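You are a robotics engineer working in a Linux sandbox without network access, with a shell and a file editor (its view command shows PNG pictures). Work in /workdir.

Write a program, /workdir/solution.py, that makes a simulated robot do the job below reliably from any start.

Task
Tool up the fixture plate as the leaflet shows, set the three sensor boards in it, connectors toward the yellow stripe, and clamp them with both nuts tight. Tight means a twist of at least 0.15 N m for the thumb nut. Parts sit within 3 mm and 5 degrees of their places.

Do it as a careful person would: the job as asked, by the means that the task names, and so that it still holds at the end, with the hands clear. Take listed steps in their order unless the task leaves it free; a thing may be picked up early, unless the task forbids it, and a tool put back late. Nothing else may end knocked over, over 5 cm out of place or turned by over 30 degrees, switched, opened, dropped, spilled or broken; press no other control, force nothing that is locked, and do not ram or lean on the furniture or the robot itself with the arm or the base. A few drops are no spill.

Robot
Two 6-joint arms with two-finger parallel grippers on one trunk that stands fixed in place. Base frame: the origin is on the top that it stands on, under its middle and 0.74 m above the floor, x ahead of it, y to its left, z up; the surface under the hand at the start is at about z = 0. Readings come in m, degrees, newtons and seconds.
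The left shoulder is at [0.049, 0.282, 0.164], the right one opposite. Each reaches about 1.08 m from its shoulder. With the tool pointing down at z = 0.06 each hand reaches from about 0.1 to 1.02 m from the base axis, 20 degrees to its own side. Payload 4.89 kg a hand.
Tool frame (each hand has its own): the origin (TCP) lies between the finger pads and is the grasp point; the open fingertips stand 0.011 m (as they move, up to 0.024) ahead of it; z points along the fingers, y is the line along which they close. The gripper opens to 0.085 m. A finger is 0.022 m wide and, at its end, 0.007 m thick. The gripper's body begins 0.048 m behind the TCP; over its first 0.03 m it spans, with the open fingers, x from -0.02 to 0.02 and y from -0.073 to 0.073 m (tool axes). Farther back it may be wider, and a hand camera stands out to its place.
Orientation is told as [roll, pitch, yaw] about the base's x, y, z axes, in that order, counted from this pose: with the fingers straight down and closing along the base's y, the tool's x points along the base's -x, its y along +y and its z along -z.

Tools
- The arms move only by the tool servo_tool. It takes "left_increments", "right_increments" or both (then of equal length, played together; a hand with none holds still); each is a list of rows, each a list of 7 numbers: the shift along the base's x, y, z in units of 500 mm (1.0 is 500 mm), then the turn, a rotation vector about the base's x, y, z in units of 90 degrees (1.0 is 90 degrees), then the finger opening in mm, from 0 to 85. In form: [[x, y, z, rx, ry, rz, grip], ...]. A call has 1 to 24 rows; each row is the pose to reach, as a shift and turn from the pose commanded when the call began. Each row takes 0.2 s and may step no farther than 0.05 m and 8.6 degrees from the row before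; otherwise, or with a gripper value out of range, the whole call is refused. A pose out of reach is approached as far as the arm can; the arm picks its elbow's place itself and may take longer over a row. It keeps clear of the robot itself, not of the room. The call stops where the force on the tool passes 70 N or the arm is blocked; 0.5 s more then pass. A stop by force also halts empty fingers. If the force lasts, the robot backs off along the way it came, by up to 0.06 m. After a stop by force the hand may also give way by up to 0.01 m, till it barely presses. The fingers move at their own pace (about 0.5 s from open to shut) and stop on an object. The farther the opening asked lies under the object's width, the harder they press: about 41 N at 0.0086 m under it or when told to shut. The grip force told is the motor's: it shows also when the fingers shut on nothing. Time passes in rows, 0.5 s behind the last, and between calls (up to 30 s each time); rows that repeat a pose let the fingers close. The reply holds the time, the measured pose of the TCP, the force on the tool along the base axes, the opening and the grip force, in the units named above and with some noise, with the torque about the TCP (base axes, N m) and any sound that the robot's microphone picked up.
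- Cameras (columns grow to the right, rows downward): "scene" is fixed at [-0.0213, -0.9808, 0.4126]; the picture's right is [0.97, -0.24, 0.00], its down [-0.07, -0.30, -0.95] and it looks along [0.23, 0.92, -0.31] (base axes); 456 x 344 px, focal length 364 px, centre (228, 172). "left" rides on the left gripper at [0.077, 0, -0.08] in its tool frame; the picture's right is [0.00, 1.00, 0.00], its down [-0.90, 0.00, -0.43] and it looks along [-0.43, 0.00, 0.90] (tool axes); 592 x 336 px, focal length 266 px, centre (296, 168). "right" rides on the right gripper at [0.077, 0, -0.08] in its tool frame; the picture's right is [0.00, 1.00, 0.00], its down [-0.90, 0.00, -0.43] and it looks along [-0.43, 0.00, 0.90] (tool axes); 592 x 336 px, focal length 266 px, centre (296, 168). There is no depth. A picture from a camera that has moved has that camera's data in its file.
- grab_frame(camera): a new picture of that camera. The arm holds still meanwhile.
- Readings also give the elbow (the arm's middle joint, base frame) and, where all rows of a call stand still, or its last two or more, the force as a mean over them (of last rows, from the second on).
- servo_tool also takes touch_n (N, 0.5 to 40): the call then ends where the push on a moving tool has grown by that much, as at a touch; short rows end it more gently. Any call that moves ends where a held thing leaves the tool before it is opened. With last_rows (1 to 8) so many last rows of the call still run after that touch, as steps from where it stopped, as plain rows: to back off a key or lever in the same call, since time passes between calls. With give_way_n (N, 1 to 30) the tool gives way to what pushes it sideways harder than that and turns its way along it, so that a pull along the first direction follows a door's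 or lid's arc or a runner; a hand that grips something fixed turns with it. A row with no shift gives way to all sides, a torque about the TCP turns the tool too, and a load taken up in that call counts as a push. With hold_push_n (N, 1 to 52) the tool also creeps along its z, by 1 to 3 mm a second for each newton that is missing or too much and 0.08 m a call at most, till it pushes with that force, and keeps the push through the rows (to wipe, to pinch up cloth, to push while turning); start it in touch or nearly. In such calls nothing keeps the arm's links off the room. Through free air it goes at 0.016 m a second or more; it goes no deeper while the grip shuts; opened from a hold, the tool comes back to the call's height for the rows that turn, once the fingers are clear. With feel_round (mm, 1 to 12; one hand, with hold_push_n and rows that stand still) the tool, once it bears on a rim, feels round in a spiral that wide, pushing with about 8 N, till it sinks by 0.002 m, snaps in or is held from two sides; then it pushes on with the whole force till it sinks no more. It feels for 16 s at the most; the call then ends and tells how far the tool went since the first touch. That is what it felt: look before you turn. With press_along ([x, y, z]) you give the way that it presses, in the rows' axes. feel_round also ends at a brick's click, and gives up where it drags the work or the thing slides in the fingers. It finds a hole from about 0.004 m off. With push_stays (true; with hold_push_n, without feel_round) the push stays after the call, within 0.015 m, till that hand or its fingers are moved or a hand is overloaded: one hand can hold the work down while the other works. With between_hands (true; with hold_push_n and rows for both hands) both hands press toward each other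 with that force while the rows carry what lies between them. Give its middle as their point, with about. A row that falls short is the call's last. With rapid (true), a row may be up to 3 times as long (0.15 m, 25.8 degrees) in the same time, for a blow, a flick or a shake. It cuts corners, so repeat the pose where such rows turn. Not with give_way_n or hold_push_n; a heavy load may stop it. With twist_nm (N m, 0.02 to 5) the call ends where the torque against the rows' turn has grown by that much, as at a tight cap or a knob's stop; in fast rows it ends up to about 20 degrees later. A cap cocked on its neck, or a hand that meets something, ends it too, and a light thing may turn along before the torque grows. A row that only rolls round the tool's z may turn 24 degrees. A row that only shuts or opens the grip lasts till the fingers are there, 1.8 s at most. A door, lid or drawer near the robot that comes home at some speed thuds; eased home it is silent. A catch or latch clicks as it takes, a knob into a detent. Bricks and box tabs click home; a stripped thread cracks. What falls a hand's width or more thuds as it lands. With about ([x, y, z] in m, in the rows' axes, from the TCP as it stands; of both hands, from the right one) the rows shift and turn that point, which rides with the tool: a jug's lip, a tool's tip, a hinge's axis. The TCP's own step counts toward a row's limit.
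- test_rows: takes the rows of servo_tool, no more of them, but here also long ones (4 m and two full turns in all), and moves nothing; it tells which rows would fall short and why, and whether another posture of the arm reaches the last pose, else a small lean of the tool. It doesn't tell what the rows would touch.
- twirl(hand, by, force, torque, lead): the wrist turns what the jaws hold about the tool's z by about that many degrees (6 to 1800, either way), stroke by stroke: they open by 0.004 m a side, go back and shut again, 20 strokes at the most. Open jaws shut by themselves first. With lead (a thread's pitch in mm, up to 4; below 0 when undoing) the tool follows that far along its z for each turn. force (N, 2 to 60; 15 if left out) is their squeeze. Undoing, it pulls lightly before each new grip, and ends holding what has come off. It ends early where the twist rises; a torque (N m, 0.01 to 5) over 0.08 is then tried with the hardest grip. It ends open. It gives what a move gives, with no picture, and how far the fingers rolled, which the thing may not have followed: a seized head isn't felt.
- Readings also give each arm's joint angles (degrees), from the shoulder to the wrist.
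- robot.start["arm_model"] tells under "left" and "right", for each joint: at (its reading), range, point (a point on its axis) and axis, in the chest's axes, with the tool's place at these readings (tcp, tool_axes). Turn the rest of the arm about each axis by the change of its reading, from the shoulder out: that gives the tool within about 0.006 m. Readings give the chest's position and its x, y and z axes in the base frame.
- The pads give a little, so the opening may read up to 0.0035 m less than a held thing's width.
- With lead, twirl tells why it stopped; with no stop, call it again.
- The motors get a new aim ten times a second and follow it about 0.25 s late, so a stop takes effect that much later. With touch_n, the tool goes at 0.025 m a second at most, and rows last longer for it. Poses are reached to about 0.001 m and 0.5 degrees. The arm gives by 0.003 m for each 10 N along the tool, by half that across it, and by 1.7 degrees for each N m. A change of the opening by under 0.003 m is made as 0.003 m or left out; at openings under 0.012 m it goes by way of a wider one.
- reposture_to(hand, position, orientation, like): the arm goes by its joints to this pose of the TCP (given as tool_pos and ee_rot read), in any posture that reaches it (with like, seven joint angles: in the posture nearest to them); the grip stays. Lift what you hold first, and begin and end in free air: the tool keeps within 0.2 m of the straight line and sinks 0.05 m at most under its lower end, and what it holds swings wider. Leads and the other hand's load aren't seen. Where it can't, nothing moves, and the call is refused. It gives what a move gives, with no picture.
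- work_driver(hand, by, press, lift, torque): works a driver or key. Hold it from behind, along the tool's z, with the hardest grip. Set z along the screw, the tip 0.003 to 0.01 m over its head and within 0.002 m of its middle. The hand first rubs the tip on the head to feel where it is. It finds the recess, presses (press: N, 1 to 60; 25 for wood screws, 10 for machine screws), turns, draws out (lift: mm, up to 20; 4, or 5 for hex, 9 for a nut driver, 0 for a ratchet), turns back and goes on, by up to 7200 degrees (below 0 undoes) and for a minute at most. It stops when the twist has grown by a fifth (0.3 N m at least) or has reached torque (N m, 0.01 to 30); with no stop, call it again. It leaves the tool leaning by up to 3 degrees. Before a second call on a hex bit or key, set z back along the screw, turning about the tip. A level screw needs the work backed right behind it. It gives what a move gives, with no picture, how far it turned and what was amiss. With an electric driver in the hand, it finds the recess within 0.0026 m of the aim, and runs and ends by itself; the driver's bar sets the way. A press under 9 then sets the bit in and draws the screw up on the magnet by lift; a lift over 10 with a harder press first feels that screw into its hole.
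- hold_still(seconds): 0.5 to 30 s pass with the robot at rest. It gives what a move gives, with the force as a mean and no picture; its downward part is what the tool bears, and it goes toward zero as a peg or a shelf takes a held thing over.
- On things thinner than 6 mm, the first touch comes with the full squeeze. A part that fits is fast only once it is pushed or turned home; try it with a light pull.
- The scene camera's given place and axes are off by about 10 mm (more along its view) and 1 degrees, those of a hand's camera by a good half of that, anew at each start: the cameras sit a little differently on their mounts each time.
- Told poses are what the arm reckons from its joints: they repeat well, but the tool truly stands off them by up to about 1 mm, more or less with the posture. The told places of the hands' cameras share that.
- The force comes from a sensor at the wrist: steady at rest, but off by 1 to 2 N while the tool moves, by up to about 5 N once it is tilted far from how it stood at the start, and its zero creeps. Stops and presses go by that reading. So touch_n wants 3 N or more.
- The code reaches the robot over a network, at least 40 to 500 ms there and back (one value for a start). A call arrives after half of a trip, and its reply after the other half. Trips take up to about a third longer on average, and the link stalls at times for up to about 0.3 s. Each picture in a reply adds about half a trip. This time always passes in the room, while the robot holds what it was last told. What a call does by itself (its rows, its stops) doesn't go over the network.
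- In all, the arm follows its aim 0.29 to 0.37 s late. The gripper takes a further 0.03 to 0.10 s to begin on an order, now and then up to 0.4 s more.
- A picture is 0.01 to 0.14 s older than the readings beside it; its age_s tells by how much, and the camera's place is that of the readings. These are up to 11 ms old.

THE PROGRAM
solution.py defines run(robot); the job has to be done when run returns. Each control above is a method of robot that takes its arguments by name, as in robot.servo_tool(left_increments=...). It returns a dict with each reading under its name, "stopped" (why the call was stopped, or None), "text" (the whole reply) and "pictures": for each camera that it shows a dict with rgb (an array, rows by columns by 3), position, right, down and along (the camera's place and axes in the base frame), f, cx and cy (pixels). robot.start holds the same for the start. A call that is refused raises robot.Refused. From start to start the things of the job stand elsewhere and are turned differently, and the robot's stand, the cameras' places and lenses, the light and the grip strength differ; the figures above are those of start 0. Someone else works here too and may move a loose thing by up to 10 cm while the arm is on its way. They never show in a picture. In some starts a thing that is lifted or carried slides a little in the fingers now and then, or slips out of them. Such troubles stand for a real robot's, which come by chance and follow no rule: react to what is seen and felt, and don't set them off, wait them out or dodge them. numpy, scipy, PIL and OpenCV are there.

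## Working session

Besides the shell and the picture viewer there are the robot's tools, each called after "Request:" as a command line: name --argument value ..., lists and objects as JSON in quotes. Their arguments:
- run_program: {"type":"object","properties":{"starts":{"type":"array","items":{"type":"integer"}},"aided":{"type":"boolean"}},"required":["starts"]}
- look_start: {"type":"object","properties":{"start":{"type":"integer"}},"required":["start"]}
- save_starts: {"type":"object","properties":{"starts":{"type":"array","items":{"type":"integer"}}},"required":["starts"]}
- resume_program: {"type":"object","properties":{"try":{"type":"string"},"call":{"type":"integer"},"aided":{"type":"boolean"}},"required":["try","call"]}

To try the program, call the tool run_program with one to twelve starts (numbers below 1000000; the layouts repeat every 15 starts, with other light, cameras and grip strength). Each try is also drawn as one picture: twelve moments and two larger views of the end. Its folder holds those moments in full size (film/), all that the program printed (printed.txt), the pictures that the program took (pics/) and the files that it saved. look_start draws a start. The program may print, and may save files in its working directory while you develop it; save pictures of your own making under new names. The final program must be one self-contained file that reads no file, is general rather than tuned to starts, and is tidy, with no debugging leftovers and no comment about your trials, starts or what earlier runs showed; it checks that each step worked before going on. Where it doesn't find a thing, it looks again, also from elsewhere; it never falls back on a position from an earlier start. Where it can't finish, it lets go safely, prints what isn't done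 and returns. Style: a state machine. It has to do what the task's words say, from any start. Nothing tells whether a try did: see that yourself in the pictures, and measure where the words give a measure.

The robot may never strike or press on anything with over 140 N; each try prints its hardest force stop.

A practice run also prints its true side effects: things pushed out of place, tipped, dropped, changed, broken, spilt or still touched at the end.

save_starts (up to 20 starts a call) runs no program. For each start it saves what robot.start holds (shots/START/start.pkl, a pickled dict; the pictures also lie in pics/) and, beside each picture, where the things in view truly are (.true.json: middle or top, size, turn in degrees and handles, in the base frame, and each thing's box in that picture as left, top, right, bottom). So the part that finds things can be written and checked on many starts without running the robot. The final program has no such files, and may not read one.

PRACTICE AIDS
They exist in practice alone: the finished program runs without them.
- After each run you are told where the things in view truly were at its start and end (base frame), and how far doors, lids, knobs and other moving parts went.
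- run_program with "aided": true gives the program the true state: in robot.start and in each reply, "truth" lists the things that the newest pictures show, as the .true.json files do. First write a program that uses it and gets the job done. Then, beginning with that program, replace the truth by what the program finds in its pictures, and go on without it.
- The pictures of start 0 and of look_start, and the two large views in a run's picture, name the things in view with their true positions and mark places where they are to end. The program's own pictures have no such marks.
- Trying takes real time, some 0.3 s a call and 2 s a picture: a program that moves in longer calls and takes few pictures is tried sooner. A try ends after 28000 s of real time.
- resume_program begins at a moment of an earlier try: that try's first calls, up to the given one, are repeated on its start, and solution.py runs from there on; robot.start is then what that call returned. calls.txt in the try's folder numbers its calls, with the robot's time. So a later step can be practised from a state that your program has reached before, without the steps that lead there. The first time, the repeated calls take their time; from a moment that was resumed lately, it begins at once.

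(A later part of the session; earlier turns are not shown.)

```bash
cd /workdir; cat src/h_find.py src/i_world.py
```

```text
# --------------------------------------------------------------------------------------
# Finding the plate and the parts
# --------------------------------------------------------------------------------------

GREY = ("pale", "dark")
COLOURS = {"pin": GREY, "block": ("red",), "board": ("green",), "sleeve": ("yellow",), "bar": ("dark",), "nut": GREY}
OUTLINES = {"pin": (0.014,), "block": (0.026, 0.060), "board": (0.080, 0.050), "sleeve": (0.018,),
            "bar": (0.022, 0.302), "nut": (0.025,)}
LEVELS = {"pin": 0.020, "block": 0.012, "board": 0.010, "sleeve": 0.012, "bar": 0.009, "nut": 0.016}
ROUND = ("pin", "sleeve", "nut")


def find_plate(views):
    """The plate's rough pose from its yellow stripe and its edges, or None."""
    best = None
    for view in views:
        mask = cv2.morphologyEx(view.colours["yellow"].astype(np.uint8), cv2.MORPH_CLOSE, disc(2))
        for contour in cv2.findContours(mask, cv2.RETR_EXTERNAL, cv2.CHAIN_APPROX_NONE)[0]:
            middle, sides, angle = cv2.minAreaRect(view.on_level(contour[:, 0], PLATE_TOP)[:, :2].astype(np.float32) / MM)
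            if not (195 < max(sides) < 240 and 10 < min(sides) < 30):
                continue
            for flip in (0, 180):
                yaw = angle + flip + (90 if sides[0] > sides[1] else 0)
                start = flat(middle[0] * MM, middle[1] * MM, PLATE_TOP, yaw) @ flat(-0.0785, 0)
                fit = Fit(PLATE, slide([view], PLATE, start, 0.010)[1], [view], spread(10 * MM, 0.5, 3.0), (8, 6, 4, 3, 2))
                if fit.support > 0.6 and (best is None or fit.count > best.count):
                    best = fit
    return None if best is None else levelled(best.frame, PLATE_TOP)


def levelled(frame, height):
    return flat(frame[0, 3], frame[1, 3], height, yaw_of(frame))


def colour_share(views, colours, level, plate):
    """For each cell of the grid: the share of the pictures that show one of the colours there."""
    hits, seen = np.zeros(GRID_SIZE, np.float32), np.full(GRID_SIZE, 0.2, np.float32)
    for view in views:
        usable = view.open & ~view.covered(plate) if level < PLATE_TOP else view.open
        mask = np.any([view.colours[name] for name in colours], axis=0) & usable
        hits += on_grid(view, mask.astype(np.float32), level)
        seen += on_grid(view, usable.astype(np.float32), level)
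    return hits / seen


@functools.lru_cache(maxsize=None)
def stencils(outline):
    """Pairs of a yaw and a filter that answers to a patch of that outline with a bare border."""
    reach = math.ceil((math.hypot(*outline) / 2 + 0.012) / CELL)
    x, y = np.mgrid[-reach:reach + 1, -reach:reach + 1] * CELL
    result = []
    for yaw in [0.0] if len(outline) == 1 else np.arange(0.0, 180.0, 3.0 if max(outline) > 0.1 else 15.0):
        c, s = math.cos(math.radians(yaw)), math.sin(math.radians(yaw))
        outside = (np.hypot(x, y) - outline[0] / 2 if len(outline) == 1 else
                   np.maximum(np.abs(c * x + s * y) - outline[0] / 2, np.abs(c * y - s * x) - outline[1] / 2))
        inner, border = outside < 0.0, (outside > 0.003) & (outside < 0.011)
        result.append((yaw, np.float32(inner / inner.sum() - border / border.sum())))
    return result


def patches(share, outline, area, most):
    """The best places for an outline on a map of shares, as (response, x, y, yaw)."""
    best, yaws, found = np.zeros_like(share), np.zeros_like(share), []
    for yaw, stencil in stencils(outline):
        response = cv2.filter2D(share, -1, stencil, borderType=cv2.BORDER_CONSTANT) * area
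        best, yaws = np.maximum(best, response), np.where(response > best, np.float32(yaw), yaws)
    while len(found) < most and best.max() > 0.2:
        row, column = np.unravel_index(best.argmax(), best.shape)
        found.append((float(best[row, column]), *(GRID_ORIGIN + CELL * np.array([row, column])), float(yaws[row, column])))
        cv2.circle(best, (int(column), int(row)), round(max(0.012, 0.45 * max(outline)) / CELL), 0.0, -1)
    return found


def best_views(views, kind, frame, others, most):
    """The nearest pictures in which a part of that kind shows at that pose."""
    points, ranked = apply(frame, SHAPES[kind].skin(0.02)), []
    for view in views:
        seen = view.shows(points, others)
        if seen.mean() > 0.4:
            columns, rows = view.project(points[seen])[0].round().astype(int).T
            if view.open[rows, columns].mean() > 0.8:
                ranked.append((view.project(frame[:3, 3])[1] / seen.mean(), view))
    return [view for _, view in sorted(ranked, key=lambda pair: pair[0])[:most]]


def freedom(kind, shift):
    """How far a loose part may lie from a guess of its pose. Only boards lie on other things."""
    if kind == "board":
        return spread((shift, shift, 0.008), 8.0, 8.0)
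    return spread((shift, shift, 0.1 * MM), 0.05, 0.05 if kind in ROUND else 6.0)


def identify(views, kind, x, y, yaw, others):
    """The best fit of an upright part to a patch of its colour, or None."""
    shape = SHAPES[kind]
    views = best_views(views, kind, flat(x, y, 0.0, yaw), others, 5)
    if not views:
        return None
    turns = {"block": (-5, 3, 175, 183), "board": (-5, 3, 175, 183), "bar": (-1, 1)}.get(kind, (0,))
    leans = ((0.0, 0), (0.009, 0), (0.018, 0), (0.018, 15), (0.018, -15)) if kind == "board" else ((0.0, 0),)
    starts = [flat(x, y, height, yaw + more) @ turn("y", lean) for more in turns for height, lean in leans]
    ranked = sorted((slide(views[:4], shape, start, 0.009, others, 60) for start in starts), key=lambda found: -found[0])
    return settle(kind, [start for _, start in ranked[:4]], views, freedom(kind, 0.004), others)


def settle(kind, starts, views, deviation, others):
    """The best of the fits from several starts; a board's printed lines call for more starts."""
    def best_from(frames):
        return max((Fit(SHAPES[kind], frame, views, deviation, (4, 3, 2, 1.5), others) for frame in frames),
                   key=lambda fit: fit.support)

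    best = best_from(starts)
    if kind == "board" and best.support > 0.35:
        best = best_from([best.frame @ flat(x * 0.004, y * 0.004, 0.0, 3 * yaw)
                          for x, y, yaw in np.vstack([np.zeros(3), np.eye(3), -np.eye(3)])])
    return best


def find_parts(views, kinds, plate, known, area):
    """Upright parts in an area of the table beside the known things, as (kind, pose), the best first."""
    found = []
    for kind, count in kinds.items():
        share = colour_share(views, COLOURS[kind], LEVELS[kind], plate)
        for response, x, y, yaw in patches(np.minimum(1.0, share * (1.7 if kind == "board" else 1.0)), OUTLINES[kind], area, count + 2):
            fit = identify(views, kind, x, y, yaw, [(PLATE, plate)])
            if fit is not None:
                found.append((response * fit.support, kind, fit))
    kept, taken = [], list(known)
    for score, kind, fit in sorted(found, key=lambda entry: -entry[0] - 0.1 * (entry[1] not in ROUND)):
        middle = apply(fit.frame, [(0.0, 0.0, 0.012 if kind in ROUND else 0.001)])
        if score > 0.2 and not any(shape.contains(apply(inverse(frame), middle), 0.004)[0] for shape, frame in taken):
            kept.append((kind, fit.frame))
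            taken.append((SHAPES[kind], fit.frame))
    return kept


# --------------------------------------------------------------------------------------
# The parts, their seats and the ways to grip them
# --------------------------------------------------------------------------------------

class Seat:
    """A part's place in the plate's axes; the part begins to engage entry above it."""

    def __init__(self, kind, place, entry):
        self.kind, self.place, self.entry = kind, place, entry
        self.part, self.tight = None, False


def leaflet_steps():
    """The seats in the order of the leaflet."""
    return ([Seat("pin", flat(0, y, -PEG), PEG) for y in SLOTS]
            + [Seat("block", flat(side * 0.0475, y, 0, 90 + 90 * side), DOWEL_HEIGHT) for y in SLOTS for side in (-1, 1)]
            + [Seat("board", flat(0, y, LEDGE), 0.007) for y in SLOTS]
            + [Seat("sleeve", flat(0, y), 0.039) for y in STUDS]
            + [Seat("bar", flat(0, 0, 0.016), 0.020)]
            + [Seat("nut", flat(0, y, 0.031), 0.007) for y in STUDS])


class Part:
    def __init__(self, kind, frame):
        self.kind, self.shape, self.frame = kind, SHAPES[kind], frame
        self.seat, self.inspected = None, False

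    @property
    def upward(self):
        """The stance that the part is nearest to."""
        return max(STANCES[self.kind], key=lambda upward: self.frame[2, :3] @ upward)

    @property
    def up(self):
        return self.frame[:3, :3] @ self.upward

    @property
    def middle(self):
        return apply(self.frame, self.shape.middle)

    @property
    def on_plate(self):
        return self.middle[2] > PLATE_TOP


# The ways in which a part can lie, each as the direction in its own axes that points up.
UPRIGHT, INVERTED, ON_BACK, ON_FRONT, LEANING = (0, 0, 1), (0, 0, -1), (1, 0, 0), (-1, 0, 0), (0.848, 0, 0.530)
STANCES = {"pin": (UPRIGHT, INVERTED, ON_BACK), "block": (UPRIGHT, INVERTED, ON_BACK, ON_FRONT, (0, 1, 0), (0, -1, 0)),
           "board": (UPRIGHT, INVERTED), "sleeve": (UPRIGHT, ON_BACK), "bar": (UPRIGHT, INVERTED, ON_BACK),
           "nut": (UPRIGHT, INVERTED, ON_BACK, LEANING)}
# The stances by way of which a part that lies upside down can be set upright.
HALF_WAY = {"pin": (ON_BACK,), "block": (ON_BACK, ON_FRONT), "nut": (ON_BACK, LEANING)}
END_OVER_END = pose(2 * SHAPES["sleeve"].middle[2] * UP) @ turn("x", 180)


@functools.lru_cache(maxsize=None)
def stance(kind, upward):
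    """The pose of a part that lies over the origin with that axis of its own pointing up."""
    lean = turn("x", 90 * upward[1]) @ turn("y", -math.degrees(math.atan2(upward[0], upward[2])))
    x, y, _ = apply(lean, SHAPES[kind].middle)
    return pose((-x, -y, -apply(lean, SHAPES[kind].skin(0.002))[:, 2].min())) @ lean


def twins(kind, frame):
    """The poses in which a part looks as it does in this one."""
    if kind in ROUND and abs(frame[2, 2]) > 0.87:
        return [frame @ turn("z", yaw) for yaw in range(0, 360, 15)]
    other_way = {"bar": [turn("z", 180)], "sleeve": [END_OVER_END]}.get(kind, [])
    return [frame] + [frame @ change for change in other_way]


def plain_twin(kind, frame):
    """Of the poses in which a part looks the same, the one that has its own z and x axes highest."""
    if kind == "sleeve" and frame[2, 2] < 0:
        frame = frame @ END_OVER_END
    if kind in ROUND:
        return frame @ turn("z", math.degrees(math.atan2(frame[2, 1], frame[2, 0])))
    return frame @ turn("z", 180) if kind == "bar" and frame[2, 0] < 0 else frame


Grip = collections.namedtuple("Grip", "tool width cost")

# Where the fingertips go on an upright part, the hand's yaws, the width and a cost.
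SEATING_HOLDS = {
    "pin": [((0, 0, 0.0115), (0,), 0.014, 0)],
    "block": [((0, 0, 0.003), (0, 180), 0.060, 0)] + [((0, y, 0.003), (90, 270), 0.026, 5 + abs(y) / MM) for y in (0, -0.012, 0.012)],
    "board": [((0.019, 0, 0.004), (0, 180), 0.032, 0)],
    "sleeve": [((0, 0, 0.004), (0,), 0.018, 0)],
    "bar": [((0, 0.034, 0.004), (90, 270), 0.022, 0)],
    "nut": [((0, 0, 0.009), (0,), 0.0252, 0)]}

# The middle between two faces that can be pinched, the yaw of a hand that does so, the width and a cost.
FACES = {
    "pin": [((0, 0, 0.017), 0, 0.014, 0)],
    "block": [((0, 0, 0.0105), 0, 0.060, 0)] + [((0, y, 0.007), 90, 0.026, abs(y) / MM) for y in (0, -0.018, 0.018)],
    "board": [((0.025, 0, 0.007), 0, 0.032, 0), ((0.025, 0, 0.007), 90, 0.011, 10), ((-0.022, -0.011, 0.006), 0, 0.008, 40),
              ((-0.022, -0.011, 0.006), 90, 0.008, 40)],
    "sleeve": [((0, 0, 0.0095), 0, 0.018, 0)],
    "bar": [((0, y, 0.009), 90, 0.022, abs(y) / MM) for y in (0, -0.03, 0.03, -0.06, 0.06)],
    "nut": [((0, 0, 0.014), 0, 0.0252, 0)]}


def seating_grips(kind):
    """The grips from straight above with which a part can be put into its seat."""
    return [Grip(hand_pose(np.add(tips, (0, 0, fingertip(width))), yaw), width, cost)
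            for tips, yaws, width, cost in SEATING_HOLDS[kind] for yaw in yaws]


@functools.lru_cache(maxsize=None)
def moving_grips(kind, before, after):
    """The grips with which a part can be taken from one stance and set down in another."""
    shape, grips = SHAPES[kind], []
    pad = np.array([(x, 0.0, -z) for x in np.arange(-0.010, 0.011, 0.002) for z in np.arange(0.001, 0.03, 0.002)])
    for middle, yaw, width, cost in FACES[kind]:
        fingers, tip = finger_shape(round(width / MM) + 6).skin(0.008), fingertip(width)
        for flip, pitch, aside in itertools.product((0, 180), range(-180, 180, 15), (0.0, -0.005, 0.005, -0.010, 0.010)):
            centred = hand_pose(middle, yaw + flip, pitch)
            leans = [tilt_of(stance(kind, upward) @ centred @ DOWN) for upward in (before, after)]
            if max(leans) > 61:
                continue
            for bite in np.arange(0.008, -0.009, -0.002):
                tool = centred @ pose((aside, 0.0, bite - tip))
                points = apply(tool, fingers) + tool[:3, 2] * (tip - fingertip(width + 0.006))
                if (all(apply(stance(kind, upward), points)[:, 2].min() > 0.002 for upward in (before, after))
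                        and not shape.contains(points, 0.0015).any()):
                    touching = [shape.contains(apply(tool, pad + (0, side * (width / 2 - 0.0012), tip))) for side in (-1, 1)]
                    on_axis = np.abs(apply(tool, pad + (0, 0, tip)) - middle).max(axis=1).min() < 0.003
                    area = min(map(np.sum, touching))
                    if area >= 6 and on_axis:
                        grips.append(Grip(tool, width, cost + 0.6 * max(leans) + 200 / area + abs(aside) / MM))
                    break
    return grips


class World:
    """What is known of the table: the plate, the parts, the seats and all that stands about."""

    def __init__(self, plate):
        self.plate, self.terrain = plate, Terrain()
        self.parts, self.seats = [], leaflet_steps()
        self.explained = np.zeros(GRID_SIZE, bool)
        self.scenery, self.first_views = None, []

    def learn(self, views=()):
        """Brings the scenery up to date; it leaves out every place where a part has been found."""
        self.terrain.carve(views, self.plate)
        propped = [part for part in self.parts if part.kind == "board" and part.frame[2, 3] > 0.008]
        self.explained |= footprint(self.things(), 0.005) | footprint([(part.shape, part.frame) for part in propped], 0.016)
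        self.scenery = self.terrain.heights(self.explained)
        stamp(self.scenery, PLATE, self.plate)

    def venture(self, parts, arms):
        """Takes the space that an arm's own foot hides beside the parts to be free; returns whether there was any."""
        feet = [apply(arm.kinematics.mirror, arm.kinematics.base) for arm in arms]
        hidden = np.any([around(foot, 0.17) & ~around(foot, FOOT_RADIUS) for foot in feet], axis=0)
        hidden &= np.any([around(part.middle, 0.09) for part in parts], axis=0) & ~self.explained
        self.explained |= hidden
        self.learn()
        return hidden.any()

    def table(self):
        """The mask of the table's top, with the narrow things that lie on it."""
        floor = cv2.morphologyEx(self.terrain.floor().astype(np.uint8), cv2.MORPH_OPEN, disc(4))
        return cv2.dilate(floor, disc(0.04 / CELL)).astype(bool)

    def whole_table(self):
        """The mask of the table's top with all that is on it."""
        mask = self.table().astype(np.uint8)
        return cv2.fillConvexPoly(mask, cv2.convexHull(cv2.findNonZero(mask)), 1).astype(bool)

    def things(self, *without):
        return [(PLATE, self.plate)] + [(part.shape, part.frame) for part in self.parts if part not in without]

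    def relief(self, *without, lowest=0.0):
        heights = np.maximum(self.scenery, np.float32(lowest))
        for shape, frame in self.things(*without)[1:]:
            stamp(heights, shape, frame)
        return Relief(heights)

    def loose(self, kind=None):
        return [part for part in self.parts if part.seat is None and kind in (None, part.kind)]

    def knows(self, kind, frame, without=()):
        """Whether a part of that kind with about that pose is on the list already."""
        middle = apply(frame, SHAPES[kind].middle)
        return any(part.kind == kind and part not in without and np.linalg.norm(part.middle - middle) < 0.010 for part in self.parts)

    def neighbours(self, parts):
        """The other loose parts that lie close to any of these."""
        near = footprint([(part.shape, part.frame) for part in parts], 0.035)
        return [part for part in self.loose() if part not in parts and near[cells_of(apply(part.frame, part.shape.skin(0.008)))].any()]

    def open_seats(self, kind=None):
        return [seat for seat in self.seats if seat.part is None and kind in (None, seat.kind)]

    def seat_at(self, kind, frame):
        """The open seat in which a part with that pose sits, or None. A nut counts anywhere on its thread."""
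        for seat in self.open_seats(kind):
            place = self.plate @ seat.place
            off = frame[:3, 3] - place[:3, 3]
            if (np.hypot(*off[:2]) < 0.003 and -0.004 < off[2] < 0.003 + seat.entry * (kind == "nut")
                    and min(angle_between(frame, twin) for twin in twins(kind, place)) < (11.0 if kind in ROUND else 3.5)):
                return seat
        return None
```

```bash
cd /workdir; cat src/j_plan.py src/k_locate.py src/l_see.py
```

```text
# --------------------------------------------------------------------------------------
# Choosing a hand, a grip and a goal
# --------------------------------------------------------------------------------------

HOVER = 0.05
# The play of each open finger, the room that it keeps to other things, and a cost.
CLEARANCES = ((0.005, 0.006, 0), (0.004, 0.004, 15), (0.003, 0.002, 40))

Pick = collections.namedtuple("Pick", "arm part frame grip opening way_out cost")
Goal = collections.namedtuple("Goal", "frame seat opening cost")


def clearances(tools, width, relief):
    """For each pose of the hand: the widest opening that is clear, or 0, and its cost."""
    tools = np.asarray(tools)
    openings, costs, left = np.zeros(len(tools)), np.zeros(len(tools)), np.arange(len(tools))
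    for play, margin, cost in reversed(CLEARANCES):
        if len(left):
            left = left[hand_clears(tools[left], width + 2 * play, relief, margin, 0.001)]
            openings[left], costs[left] = width + 2 * play, cost
    return openings, costs


def tightness(arm, tools, relief):
    """A cost that grows as the arm comes near the robot's own bulk, or None if it comes too near."""
    room = room_for(arm, tools, relief, other_at_rest=True).min()
    return None if room < LEAST_ROOM else 1.5 * max(0.0, AMPLE_ROOM - room) / MM


def cheapest_first(options, surcharge):
    """Yields options by their cost, with a surcharge that is worked out only as far as needed."""
    queue = [(option.cost, number, False, option) for number, option in enumerate(options)]
    heapq.heapify(queue)
    while queue:
        cost, number, final, option = heapq.heappop(queue)
        if final:
            yield option._replace(cost=cost)
        elif (more := surcharge(option)) is not None:
            heapq.heappush(queue, (cost + more, number, True, option))


class Planner:
    """Plans the moving of one part. Poses that the robot has turned down are not planned again."""

    def __init__(self, world, part, refused):
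        self.world, self.part, self.refused = world, part, refused
        self.relief = world.relief(part)

    def allowed(self, arm, tool):
        return not any(arm is other and distance(tool, bad) < 0.012 and angle_between(tool, bad) < 10 for other, bad in self.refused)

    def ways_out(self):
        """Level shifts that free the part from under the plate's rim; none is needed mostly."""
        part, plate = self.part, self.world.plate
        points = apply(inverse(plate) @ part.frame, part.shape.skin(0.004))

        def free(shift, margin):
            return (np.abs((points + shift)[:, :2]) > np.add(PLATE_HALF, margin)).any(axis=1).all()

        if points[:, 2].min() > -0.02 or free(np.zeros(3), 0.0015):
            return [np.zeros(3)]
        ways = []
        for yaw in range(0, 360, 30):
            shifts = (turn("z", yaw)[:3, 0] * length for length in np.arange(0.003, 0.06, 0.003))
            ways += [plate[:3, :3] @ shift for shift in itertools.islice((s for s in shifts if free(s, 0.004)), 1)]
        loose = Relief(np.where(footprint([(PLATE, plate)], 0.003), np.float32(0), self.relief.heights))
        inner = apply(part.frame, part.shape.skin(0.004))
        return sorted(ways, key=lambda way: np.linalg.norm(way) + 0.1 * (not loose.clears(inner + way + 0.002 * UP, 0.002, 0.0)))

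    def picks(self, arms, grips):
        """Yields the ways to pick the part up, the best first."""
        part, ways, options = self.part, self.ways_out(), []
        skin = apply(inverse(self.world.plate) @ part.frame, part.shape.skin(0.02))
        for width in {grip.width for grip in grips}:
            pairs = [(frame, grip) for frame in twins(part.kind, part.frame) for grip in grips if grip.width == width]
            openings, costs = clearances([frame @ grip.tool for frame, grip in pairs], width, self.relief)
            options += [Pick(arm, part, frame, grip, opening, None, cost + grip.cost + 12 * rank)
                        for (frame, grip), opening, cost in zip(pairs, openings, costs) if opening
                        for rank, arm in enumerate(arms)]

        def way_out(pick):
            tool = pick.frame @ pick.grip.tool
            return next((way for way in ways if hand_clears([pose(way) @ tool, pose(0.02 * part.up) @ tool], pick.grip.width,
                                                            self.relief, 0.002, 0.001).all()), None)

        def surcharge(pick):
            arm, tool = pick.arm, pick.frame @ pick.grip.tool
            hover = pose(HOVER * part.up) @ tool
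            tight = tightness(arm, [tool, hover], self.relief) if self.allowed(arm, tool) else None
            if tight is None or way_out(pick) is None:
                return None
            hidden = PLATE.hides(apply(inverse(self.world.plate), (hover @ arm.mount)[:3, 3]), skin).mean()
            return tight + 80 * hidden + 0.04 * abs(arm.kinematics.joints(tool)[5] - arm.angles[5])

        return (pick._replace(way_out=way_out(pick)) for pick in cheapest_first(options, surcharge))

    def _goals(self, arm, grip, places, start):
        """The feasible ones of (pose, seat, cost) triples as goals, the best first."""
        openings, costs = clearances([frame @ grip.tool for frame, _, _ in places], grip.width, self.relief) if places else ((), ())
        options = [Goal(frame, seat, opening, cost + more) for (frame, seat, cost), opening, more in zip(places, openings, costs) if opening]
        wrist = arm.kinematics.joints(start)

        def surcharge(goal):
            tool = goal.frame @ grip.tool
            tools = [tool, raised(tool, HOVER)]
            if goal.seat is not None and goal.seat.kind == "nut":
                tools += [tool @ turn("z", roll) for roll in range(-130, 131, 20)]
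                if any(q is None or abs(q[5]) > 35 for q in [arm.kinematics.joints(tool)]):
                    return None
            tight = tightness(arm, tools, self.relief) if self.allowed(arm, tool) else None
            if tight is None or (goal.seat is not None and tight > 45):
                return None
            return tight + (0.0 if wrist is None else 0.04 * abs(arm.kinematics.joints(tool)[5] - wrist[5]))

        return cheapest_first(options, surcharge)

    def seats(self, arm, grip, start):
        """Yields the seats that the arm can fill with that grip, the best first; for a seated part, its own."""
        seats = [self.part.seat] if self.part.seat else self.world.open_seats(self.part.kind)
        return self._goals(arm, grip, [(frame, seat, 2.0 * rank) for rank, seat in enumerate(seats)
                                       for frame in twins(seat.kind, self.world.plate @ seat.place)], start)

    @functools.lru_cache(maxsize=8)
    def bare_places(self, upward):
        """Poses on the bare table, with room all round and in reach of both hands, and their costs."""
        lying = stance(self.part.kind, upward)
        outline = apply(lying, self.part.shape.skin(0.008))[:, :2]
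        room = cv2.distanceTransform((self.relief.heights == 0).astype(np.uint8), cv2.DIST_L2, 3) * CELL
        tall = cv2.distanceTransform((self.relief.heights < 0.07).astype(np.uint8), cv2.DIST_L2, 3) * CELL
        spots = np.array(list(itertools.product(np.arange(0.10, 0.56, 0.01), np.arange(-0.45, 0.451, 0.01))))
        from_bases = np.hypot(spots[:, 0] - 0.06, 0.42 - np.abs(spots[:, 1]))
        far = np.hypot(spots[:, 0] - 0.06, 0.42 + np.abs(spots[:, 1]))
        costs = (np.maximum(0.0, 0.33 - from_bases) + np.maximum(0.0, far - 0.80) + np.maximum(0.0, 0.12 - tall[cells_of(spots)])
                 + 0.02 * np.linalg.norm(spots - self.part.middle[:2], axis=1)) / MM
        costs[np.linalg.norm(spots - self.part.middle[:2], axis=1) < 0.03] += 100
        places = []
        for yaw in range(0, 360, 15):
            least = room[cells_of(spots[:, None] + outline @ turn("z", yaw)[:2, :2].T)].min(axis=1)
            total = np.where(least > 0.012, costs + 2 * np.maximum(0.0, 0.04 - least) / MM, np.inf)
            for _ in range(4):
                best = total.argmin()
                if np.isfinite(total[best]):
                    places.append((flat(*spots[best], 0.0, yaw) @ lying, None, total[best]))
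                    total[np.linalg.norm(spots - spots[best], axis=1) < 0.12] = np.inf
        return places

    def places_aside(self, arm, grip, start, upward):
        """Yields the places on the table where the arm can set the part down, the best first."""
        return self._goals(arm, grip, self.bare_places(upward), start)

    def _first(self, picks, goals_for):
        """The cheapest pair among the first picks that have a goal, or None."""
        pairs, barren = [], set()
        for pick in picks:
            if (pick.arm, id(pick.grip)) not in barren:
                goal = next(goals_for(pick.arm, pick.grip, pick.frame @ pick.grip.tool), None)
                if goal is None:
                    barren.add((pick.arm, id(pick.grip)))
                else:
                    pairs.append((pick.cost + goal.cost, pick, goal))
            if len(pairs) >= 6 or len(barren) > 40 or (pairs and pick.cost > min(pair[0] for pair in pairs)):
                break
        return min(pairs, key=lambda pair: pair[0], default=None)

    def to_seat(self, arms):
        """A plan (cost, pick, goal) that takes the part straight to a seat, or None."""
        if self.part.upward != UPRIGHT or self.part.kind != self.world.open_seats()[0].kind:
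            return None
        return self._first(self.picks(arms, seating_grips(self.part.kind)), self.seats)

    def aside(self, arms):
        """A plan that sets the part down where it is easy to take: upright, a step nearer to that, or else as it lies."""
        kind, before = self.part.kind, self.part.upward
        for after in dict.fromkeys((*(HALF_WAY.get(kind, ()) if before == INVERTED else [UPRIGHT]), before)):
            plan = self._first(self.picks(arms, moving_grips(kind, before, after)), functools.partial(self.places_aside, upward=after))
            if plan is not None:
                return plan
        return None


# --------------------------------------------------------------------------------------
# Finding a part in any stance, on the table or on other things
# --------------------------------------------------------------------------------------

Sighting = collections.namedtuple("Sighting", "evidence agreement frame")


class Locator:
    """Looks for a part of one kind in some views, beside the things that are known."""

    CHANCE, BARE, TILE, GUESSES_PER_TILE, MOST_GUESSES = 0.2, 8.0, 0.07, 4, 70

    def __init__(self, world, kind, views, without=()):
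        self.world, self.kind, self.shape, self.views, self.without = world, kind, SKETCHES[kind], views, without
        self.others, self.grains = world.things(*without), {}
        self.known = self.others + [(PLATE_SKETCH, world.plate)]
        self.known += [(SKETCHES[part.kind], part.frame) for part in world.parts if part not in without]
        self.fills, self.enough = {view: view.fill(kind) for view in views}, 0.3 if kind == "board" else 0.52

    def grain(self, view, blur):
        """A view's grain and, as a third layer, its weight: 0 at the robot and at the edges of known things."""
        if (view, blur) not in self.grains:
            weight = cv2.erode(view.open.astype(np.uint8), disc(6))
            for shape, frame in self.known if view in self.views else ():
                _, pixels, normals = edges_in_view(view, shape, frame)
                along = 2.0 * normals[:, ::-1] * (1, -1)
                cv2.polylines(weight, list(np.stack([pixels - along, pixels + along], axis=1).round().astype(np.int32)), False, 0, 2)
            self.grains[view, blur] = np.float32(np.dstack([view.grain(blur), weight]) * weight[..., None])
        return self.grains[view, blur]

    def matched(self, view, frame, blur, shifts=np.zeros((1, 3)), others=(), most=1000):
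        """For each shift of the part: how many of its edge points agree with a view's grain, and how many are in sight.

        A grain that runs one way throughout, as along some long edge, counts for nothing.
        """
        edges, _, normals = edges_in_view(view, self.shape, frame, others)
        if not len(edges):
            return np.zeros((2, len(shifts)))
        some = np.unique(np.linspace(0, len(edges) - 1, min(most, len(edges))).round().astype(int))
        back, (x, y) = inverse(view.camera), normals[some].T
        local = np.float32(apply(back @ frame, edges[some, :3]))[:, None] + np.float32(shifts @ back[:3, :3].T)
        found = view.sample(local[..., :2] * (np.float32(view.focal) / local[..., 2:]) + np.float32(view.centre), self.grain(view, blur))
        ways = np.float32([x * x - y * y, 2 * x * y])
        ways -= ways.mean(axis=1, keepdims=True) * (self.kind in ROUND)
        return np.array([ways[0] @ found[..., 0] + ways[1] @ found[..., 1], found[..., 2].sum(axis=0)]) * len(edges) / len(some)

    def judged(self, views, frame, blur=0.5):
        """A pose with the evidence for it: each edge point counts by how much better than chance it agrees."""
        total, count = sum((self.matched(view, frame, blur, others=self.others)[:, 0] for view in views), np.zeros(2))
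        return Sighting((total - self.CHANCE * count) / (len(views) + 0.5), total / (count + 10.0), frame)

    def filled(self, points, others=()):
        """For each point: the share of the views that have the part's colour there."""
        hits, seen = np.zeros(len(points)), np.full(len(points), 0.2)
        for view, fill in self.fills.items():
            shown = np.flatnonzero(view.shows(points, others))
            columns, rows = view.project(points[shown])[0].round().astype(int).T
            hits[shown] += fill[rows, columns]
            seen[shown] += view.open[rows, columns]
        return hits / seen

    def taken(self, points):
        """Which points lie in the table or in one of the known things."""
        return np.any([points[:, 2] < 0.0] + [shape.contains(apply(inverse(frame), points)) for shape, frame in self.others], axis=0)

    def places(self, area):
        """Points (x, y and the height of the part's underside) in an area where its colour shows."""
        tops = cv2.dilate(self.world.relief(*self.without).heights, disc(min(self.shape.radius, 0.04) / CELL))
        on_plate, found = footprint([(PLATE, self.world.plate)], 0.0), []
        for level in np.concatenate([np.arange(0.0, 0.025, 0.0045), np.arange(PLATE_TOP, 0.085, 0.0035)]):
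            cells = np.argwhere(area & (level < tops + 0.002) & (on_plate if level >= PLATE_TOP else ~on_plate))
            places = np.column_stack([GRID_ORIGIN + CELL * cells, np.full(len(cells), level)])
            places = places[self.filled(places + self.shape.middle[2] * UP) > self.enough]
            found.append(places[~self.taken(places + self.shape.middle[2] * UP)])
        return np.vstack(found)

    def guesses(self, places, count):
        """The poses, among all stances and yaws at some places close together, whose edges agree best."""
        centre, found, kept = places.mean(axis=0), [], []
        views = best_views(self.views, self.kind, pose(centre), (), 4)
        for upward in STANCES[self.kind] if views else ():
            span = 1 if self.kind in ROUND and upward[0] == 0 else 180 if self.kind in ("bar", "sleeve") else 360
            for yaw in np.arange(0, span, min(15.0, math.degrees(0.0035 / self.shape.radius))):
                frame = flat(*centre, yaw) @ stance(self.kind, upward)
                total, shown = sum(self.matched(view, frame, 1.0, places - centre, most=40) for view in views)
                scores = (total - self.CHANCE * shown) / (len(views) + 0.5)
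                found.append((scores.max(), upward, pose(places[scores.argmax()] - centre) @ frame))
        for score, upward, frame in sorted(found, key=lambda entry: -entry[0]):
            if len(kept) < count and not any(upward == same and distance(frame, other) < 0.008 and angle_between(frame, other) < 35
                                             for _, same, other in kept):
                kept.append((score, upward, frame))
        return kept

    def refined(self, guess, deviation):
        views = best_views(self.views, self.kind, guess, self.others, 5) or self.views[:1]
        fit = Fit(self.shape, guess, views, deviation, (4, 3, 2, 1.5), self.others, pivot=pose(apply(guess, self.shape.middle)))
        return self.judged(views, fit.frame)

    def sunk(self, frame):
        """Whether a pose has the part reach into the table or the plate."""
        points = apply(frame, self.shape.skin(0.005))
        return points[:, 2].min() < -0.002 or PLATE.contains(apply(inverse(self.world.plate), points), -0.0032).any()

    def bonus(self, frame):
        """The evidence that lies in the place alone, as nothing used to be on the bare table."""
        clutter = (self.world.scenery[cells_of(apply(frame, self.shape.skin(0.008)))] > 0).mean()
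        return self.BARE if clutter < 0.1 else 0.0 if frame[2, 3] > 0.035 else -4.0

    def possible(self, frame):
        """Whether a part could lie in that pose, and its edges are not those of things that were there all along."""
        if self.world.seat_at(self.kind, frame):
            return True
        if self.world.knows(self.kind, frame, self.without):
            return False
        core = apply(frame, 0.7 * self.shape.skin(0.005) + 0.3 * self.shape.middle)
        if self.taken(core).mean() > 0.3 or self.filled(core, self.others).mean() < self.enough:
            return False
        earlier = [] if self.bonus(frame) > 0 else best_views(self.world.first_views, self.kind, frame, self.others[:1], 5)
        return self.judged(earlier, frame, 1.0).agreement < 0.3

    def sightings(self, area, most, apart=0.02):
        """The likeliest poses of the part in an area, which lie that far apart at least."""
        places, guesses, kept = self.places(area), [], []
        if len(places):
            tiles = np.unique(np.floor((places - places.min(axis=0)) / self.TILE), axis=0, return_inverse=True)[1].ravel()
            for tile in range(tiles.max() + 1):
                guesses += self.guesses(places[tiles == tile], max(self.GUESSES_PER_TILE, 16 // (tiles.max() + 1)))
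        guesses.sort(key=lambda guess: -guess[0] - self.bonus(guess[2]))
        seats = [self.world.plate @ seat.place for seat in self.world.open_seats(self.kind)]
        found = [self.refined(frame, spread(0.004, 10.0)) for _, _, frame in guesses[:self.MOST_GUESSES]]
        found = [self.resting(sighting.frame) if self.sunk(sighting.frame) else sighting for sighting in found]
        found += [self.refined(frame, spread(MM, 0.5)) for frame in seats if area[cells_of(apply(frame, self.shape.middle))]]
        for sighting in sorted(found, key=lambda found: -found.evidence - self.bonus(found.frame)):
            middle = apply(sighting.frame, self.shape.middle)
            alone = all(np.linalg.norm(apply(other.frame, self.shape.middle) - middle) >= apart for other in kept)
            if len(kept) < most and sighting.agreement > 0.22 and alone and self.possible(sighting.frame):
                kept.append(sighting)
        return kept

    def resting(self, frame):
        """The sighting near a pose that has the part lie level on the table or the plate, unless it is in a seat."""
        part = Part(self.kind, plain_twin(self.kind, frame))
        if self.world.seat_at(self.kind, part.frame):
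            return self.refined(frame, spread(0.1 * MM, 0.05))
        lying = stance(self.kind, part.upward)
        level = flat(*part.middle[:2], PLATE_TOP * part.on_plate, yaw_of(part.frame @ inverse(lying))) @ lying
        return self.refined(level, spread((0.002, 0.002, 0.1 * MM), 0.05, 5.0))

    def pose_near(self, point):
        """The pose of the part near a point, or None. Poses at rest are preferred."""
        found = self.sightings(around(point, 0.022), 5, 0.0)
        ranked = [(0.8, sighting) for sighting in found] + [(1.0, self.resting(sighting.frame)) for sighting in found]
        if not found or max(sighting.agreement for sighting in found) < (0.29 if self.kind in ("pin", "nut") else 0.5):
            return None
        return plain_twin(self.kind, max(ranked, key=lambda pair: pair[0] * pair[1].evidence * abs(pair[1].agreement) ** 0.5)[1].frame)

    def still_at(self, frame):
        """Whether the views show the part within a few millimetres of a pose, as far as they show that place."""
        shifts = np.array(list(itertools.product(range(-2, 3), range(-2, 3), [0]))) * MM
        total, count = sum(self.matched(view, frame, 1.0, shifts, self.others) for view in self.views)
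        return bool((total >= self.CHANCE * count).any())


# --------------------------------------------------------------------------------------
# Measuring one part from near by
# --------------------------------------------------------------------------------------

CONVINCING = 0.55


def measure_loose(world, part, views):
    """The pose of an upright board, or of another part upright on the table, at about its known place, or None.

    A single view is not trusted to tell where along its length the bar lies.
    """
    others, best = world.things(part), None
    if part.upward != UPRIGHT or (part.kind != "board" and (part.frame[2, 3] > 0.003 or tilt_of(part.frame) > 3.0)):
        return None
    if part.kind == "board":
        start = slide(views, part.shape, part.frame, 0.006, others)[1]
        best = settle("board", [start, part.frame], views, freedom("board", 0.004), others)
        if abs(best.frame[2, 3]) > 0.003 or tilt_of(best.frame) > 3.0:
            return best.frame if best.support > 0.8 * CONVINCING else None
    lying = part.frame if best is None else levelled(best.frame, 0.0)
    spins = (0,) if part.kind in ROUND or best is not None else (-1, 0, 1) if part.kind == "bar" else (-4, 0, 4)
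    start = max((slide(views, part.shape, lying @ turn("z", spin), 0.006, others) for spin in spins), key=lambda found: found[0])[1]
    best = Fit(part.shape, start, views, spread((0.004, 0.004, 0.1 * MM), 0.05, 0.05 if part.kind in ROUND else 6.0), (4, 3, 2, 1.5), others)
    if best.support < CONVINCING * (0.8 if part.kind == "board" else 1.0):
        return None
    if part.kind == "bar" and len(views) == 1:
        return best.frame @ pose((0.0, (inverse(best.frame) @ part.frame)[1, 3], 0.0))
    return best.frame


def plate_offset(world, view, others):
    """How far the plate shows from its known pose in a view: the arm's error in that posture."""
    deviation = spread((0.7 * MM, 0.7 * MM, 0.15 * MM), 0.04, 0.15)
    fit = Fit(PLATE, view.arm.plate, [view], deviation, (4, 3, 2), others[1:])
    return levelled(fit.frame, PLATE_TOP) @ inverse(world.plate)


def measure_held(part, held, view, height_known=False):
    """A part's pose in the tool's axes.

    One picture cannot tell a shift along the tool's x from a slide along its z. A small offset
    is taken as the former; a large one as the latter, unless a touch has told the height.
    """
    def fit(x, z, pitch, starts):
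        deviation = np.append(np.array([x, 0.1, z]) * MM, np.radians([0.1, pitch, 0.3]))
        return max((Fit(SHAPES_OVER_PLATE[part.kind], view.tool @ pose(start) @ held, [view], deviation, (5, 3, 2, 1.5),
                        expected=view.tool @ held, pivot=view.tool) for start in starts), key=lambda found: found.support)

    steps, pitch = np.arange(-0.006, 0.0091, 0.003), 0.7 if part.kind in ROUND else 3.0
    if height_known:
        best = fit(3.0, 0.3, pitch, [(step, 0, 0) for step in steps[:-1]])
    else:
        best, slid = fit(0.8, 0.4, 0.5, [(0, 0, 0)]), fit(0.5, 5.0, pitch, [(0, 0, step) for step in steps])
        if slid.support > best.support + 0.1 or abs((inverse(view.tool) @ slid.frame - held)[2, 3]) > 0.002:
            best = slid
    return inverse(view.tool) @ best.frame if best.support > 0.4 else held


def sits(world, part, place, view):
    """Whether a view shows the part in that place on the plate."""
    shape, others = SHAPES_OVER_PLATE[part.kind], world.things(part)
    place = plate_offset(world, view, others + [(shape, place)]) @ place
    deviation = spread((0.7 * MM, 0.7 * MM, 0.005), 0.5 if part.kind in ROUND else 2.0, 0.05 if part.kind in ROUND else 2.0)
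    fits = [Fit(shape, place, [view], np.minimum(deviation, spread(0.7 * MM, 2.0)), (4, 3, 2, 1.5), others)]
    fits += [Fit(shape, raised(place, height), [view], deviation, (4, 3, 2, 1.5), others, place) for height in (0.0, 0.004, 0.008)]
    best = max((fit for fit in fits if fit is fits[0] or fit.frame[2, 3] > place[2, 3] - 0.003), key=lambda fit: fit.support)
    off = difference(best.frame, place)
    return best.support > 0.4 and np.hypot(*off[:2]) < 0.0025 and off[2] < 0.0028 and angle_between(best.frame, place) < 3.5
```

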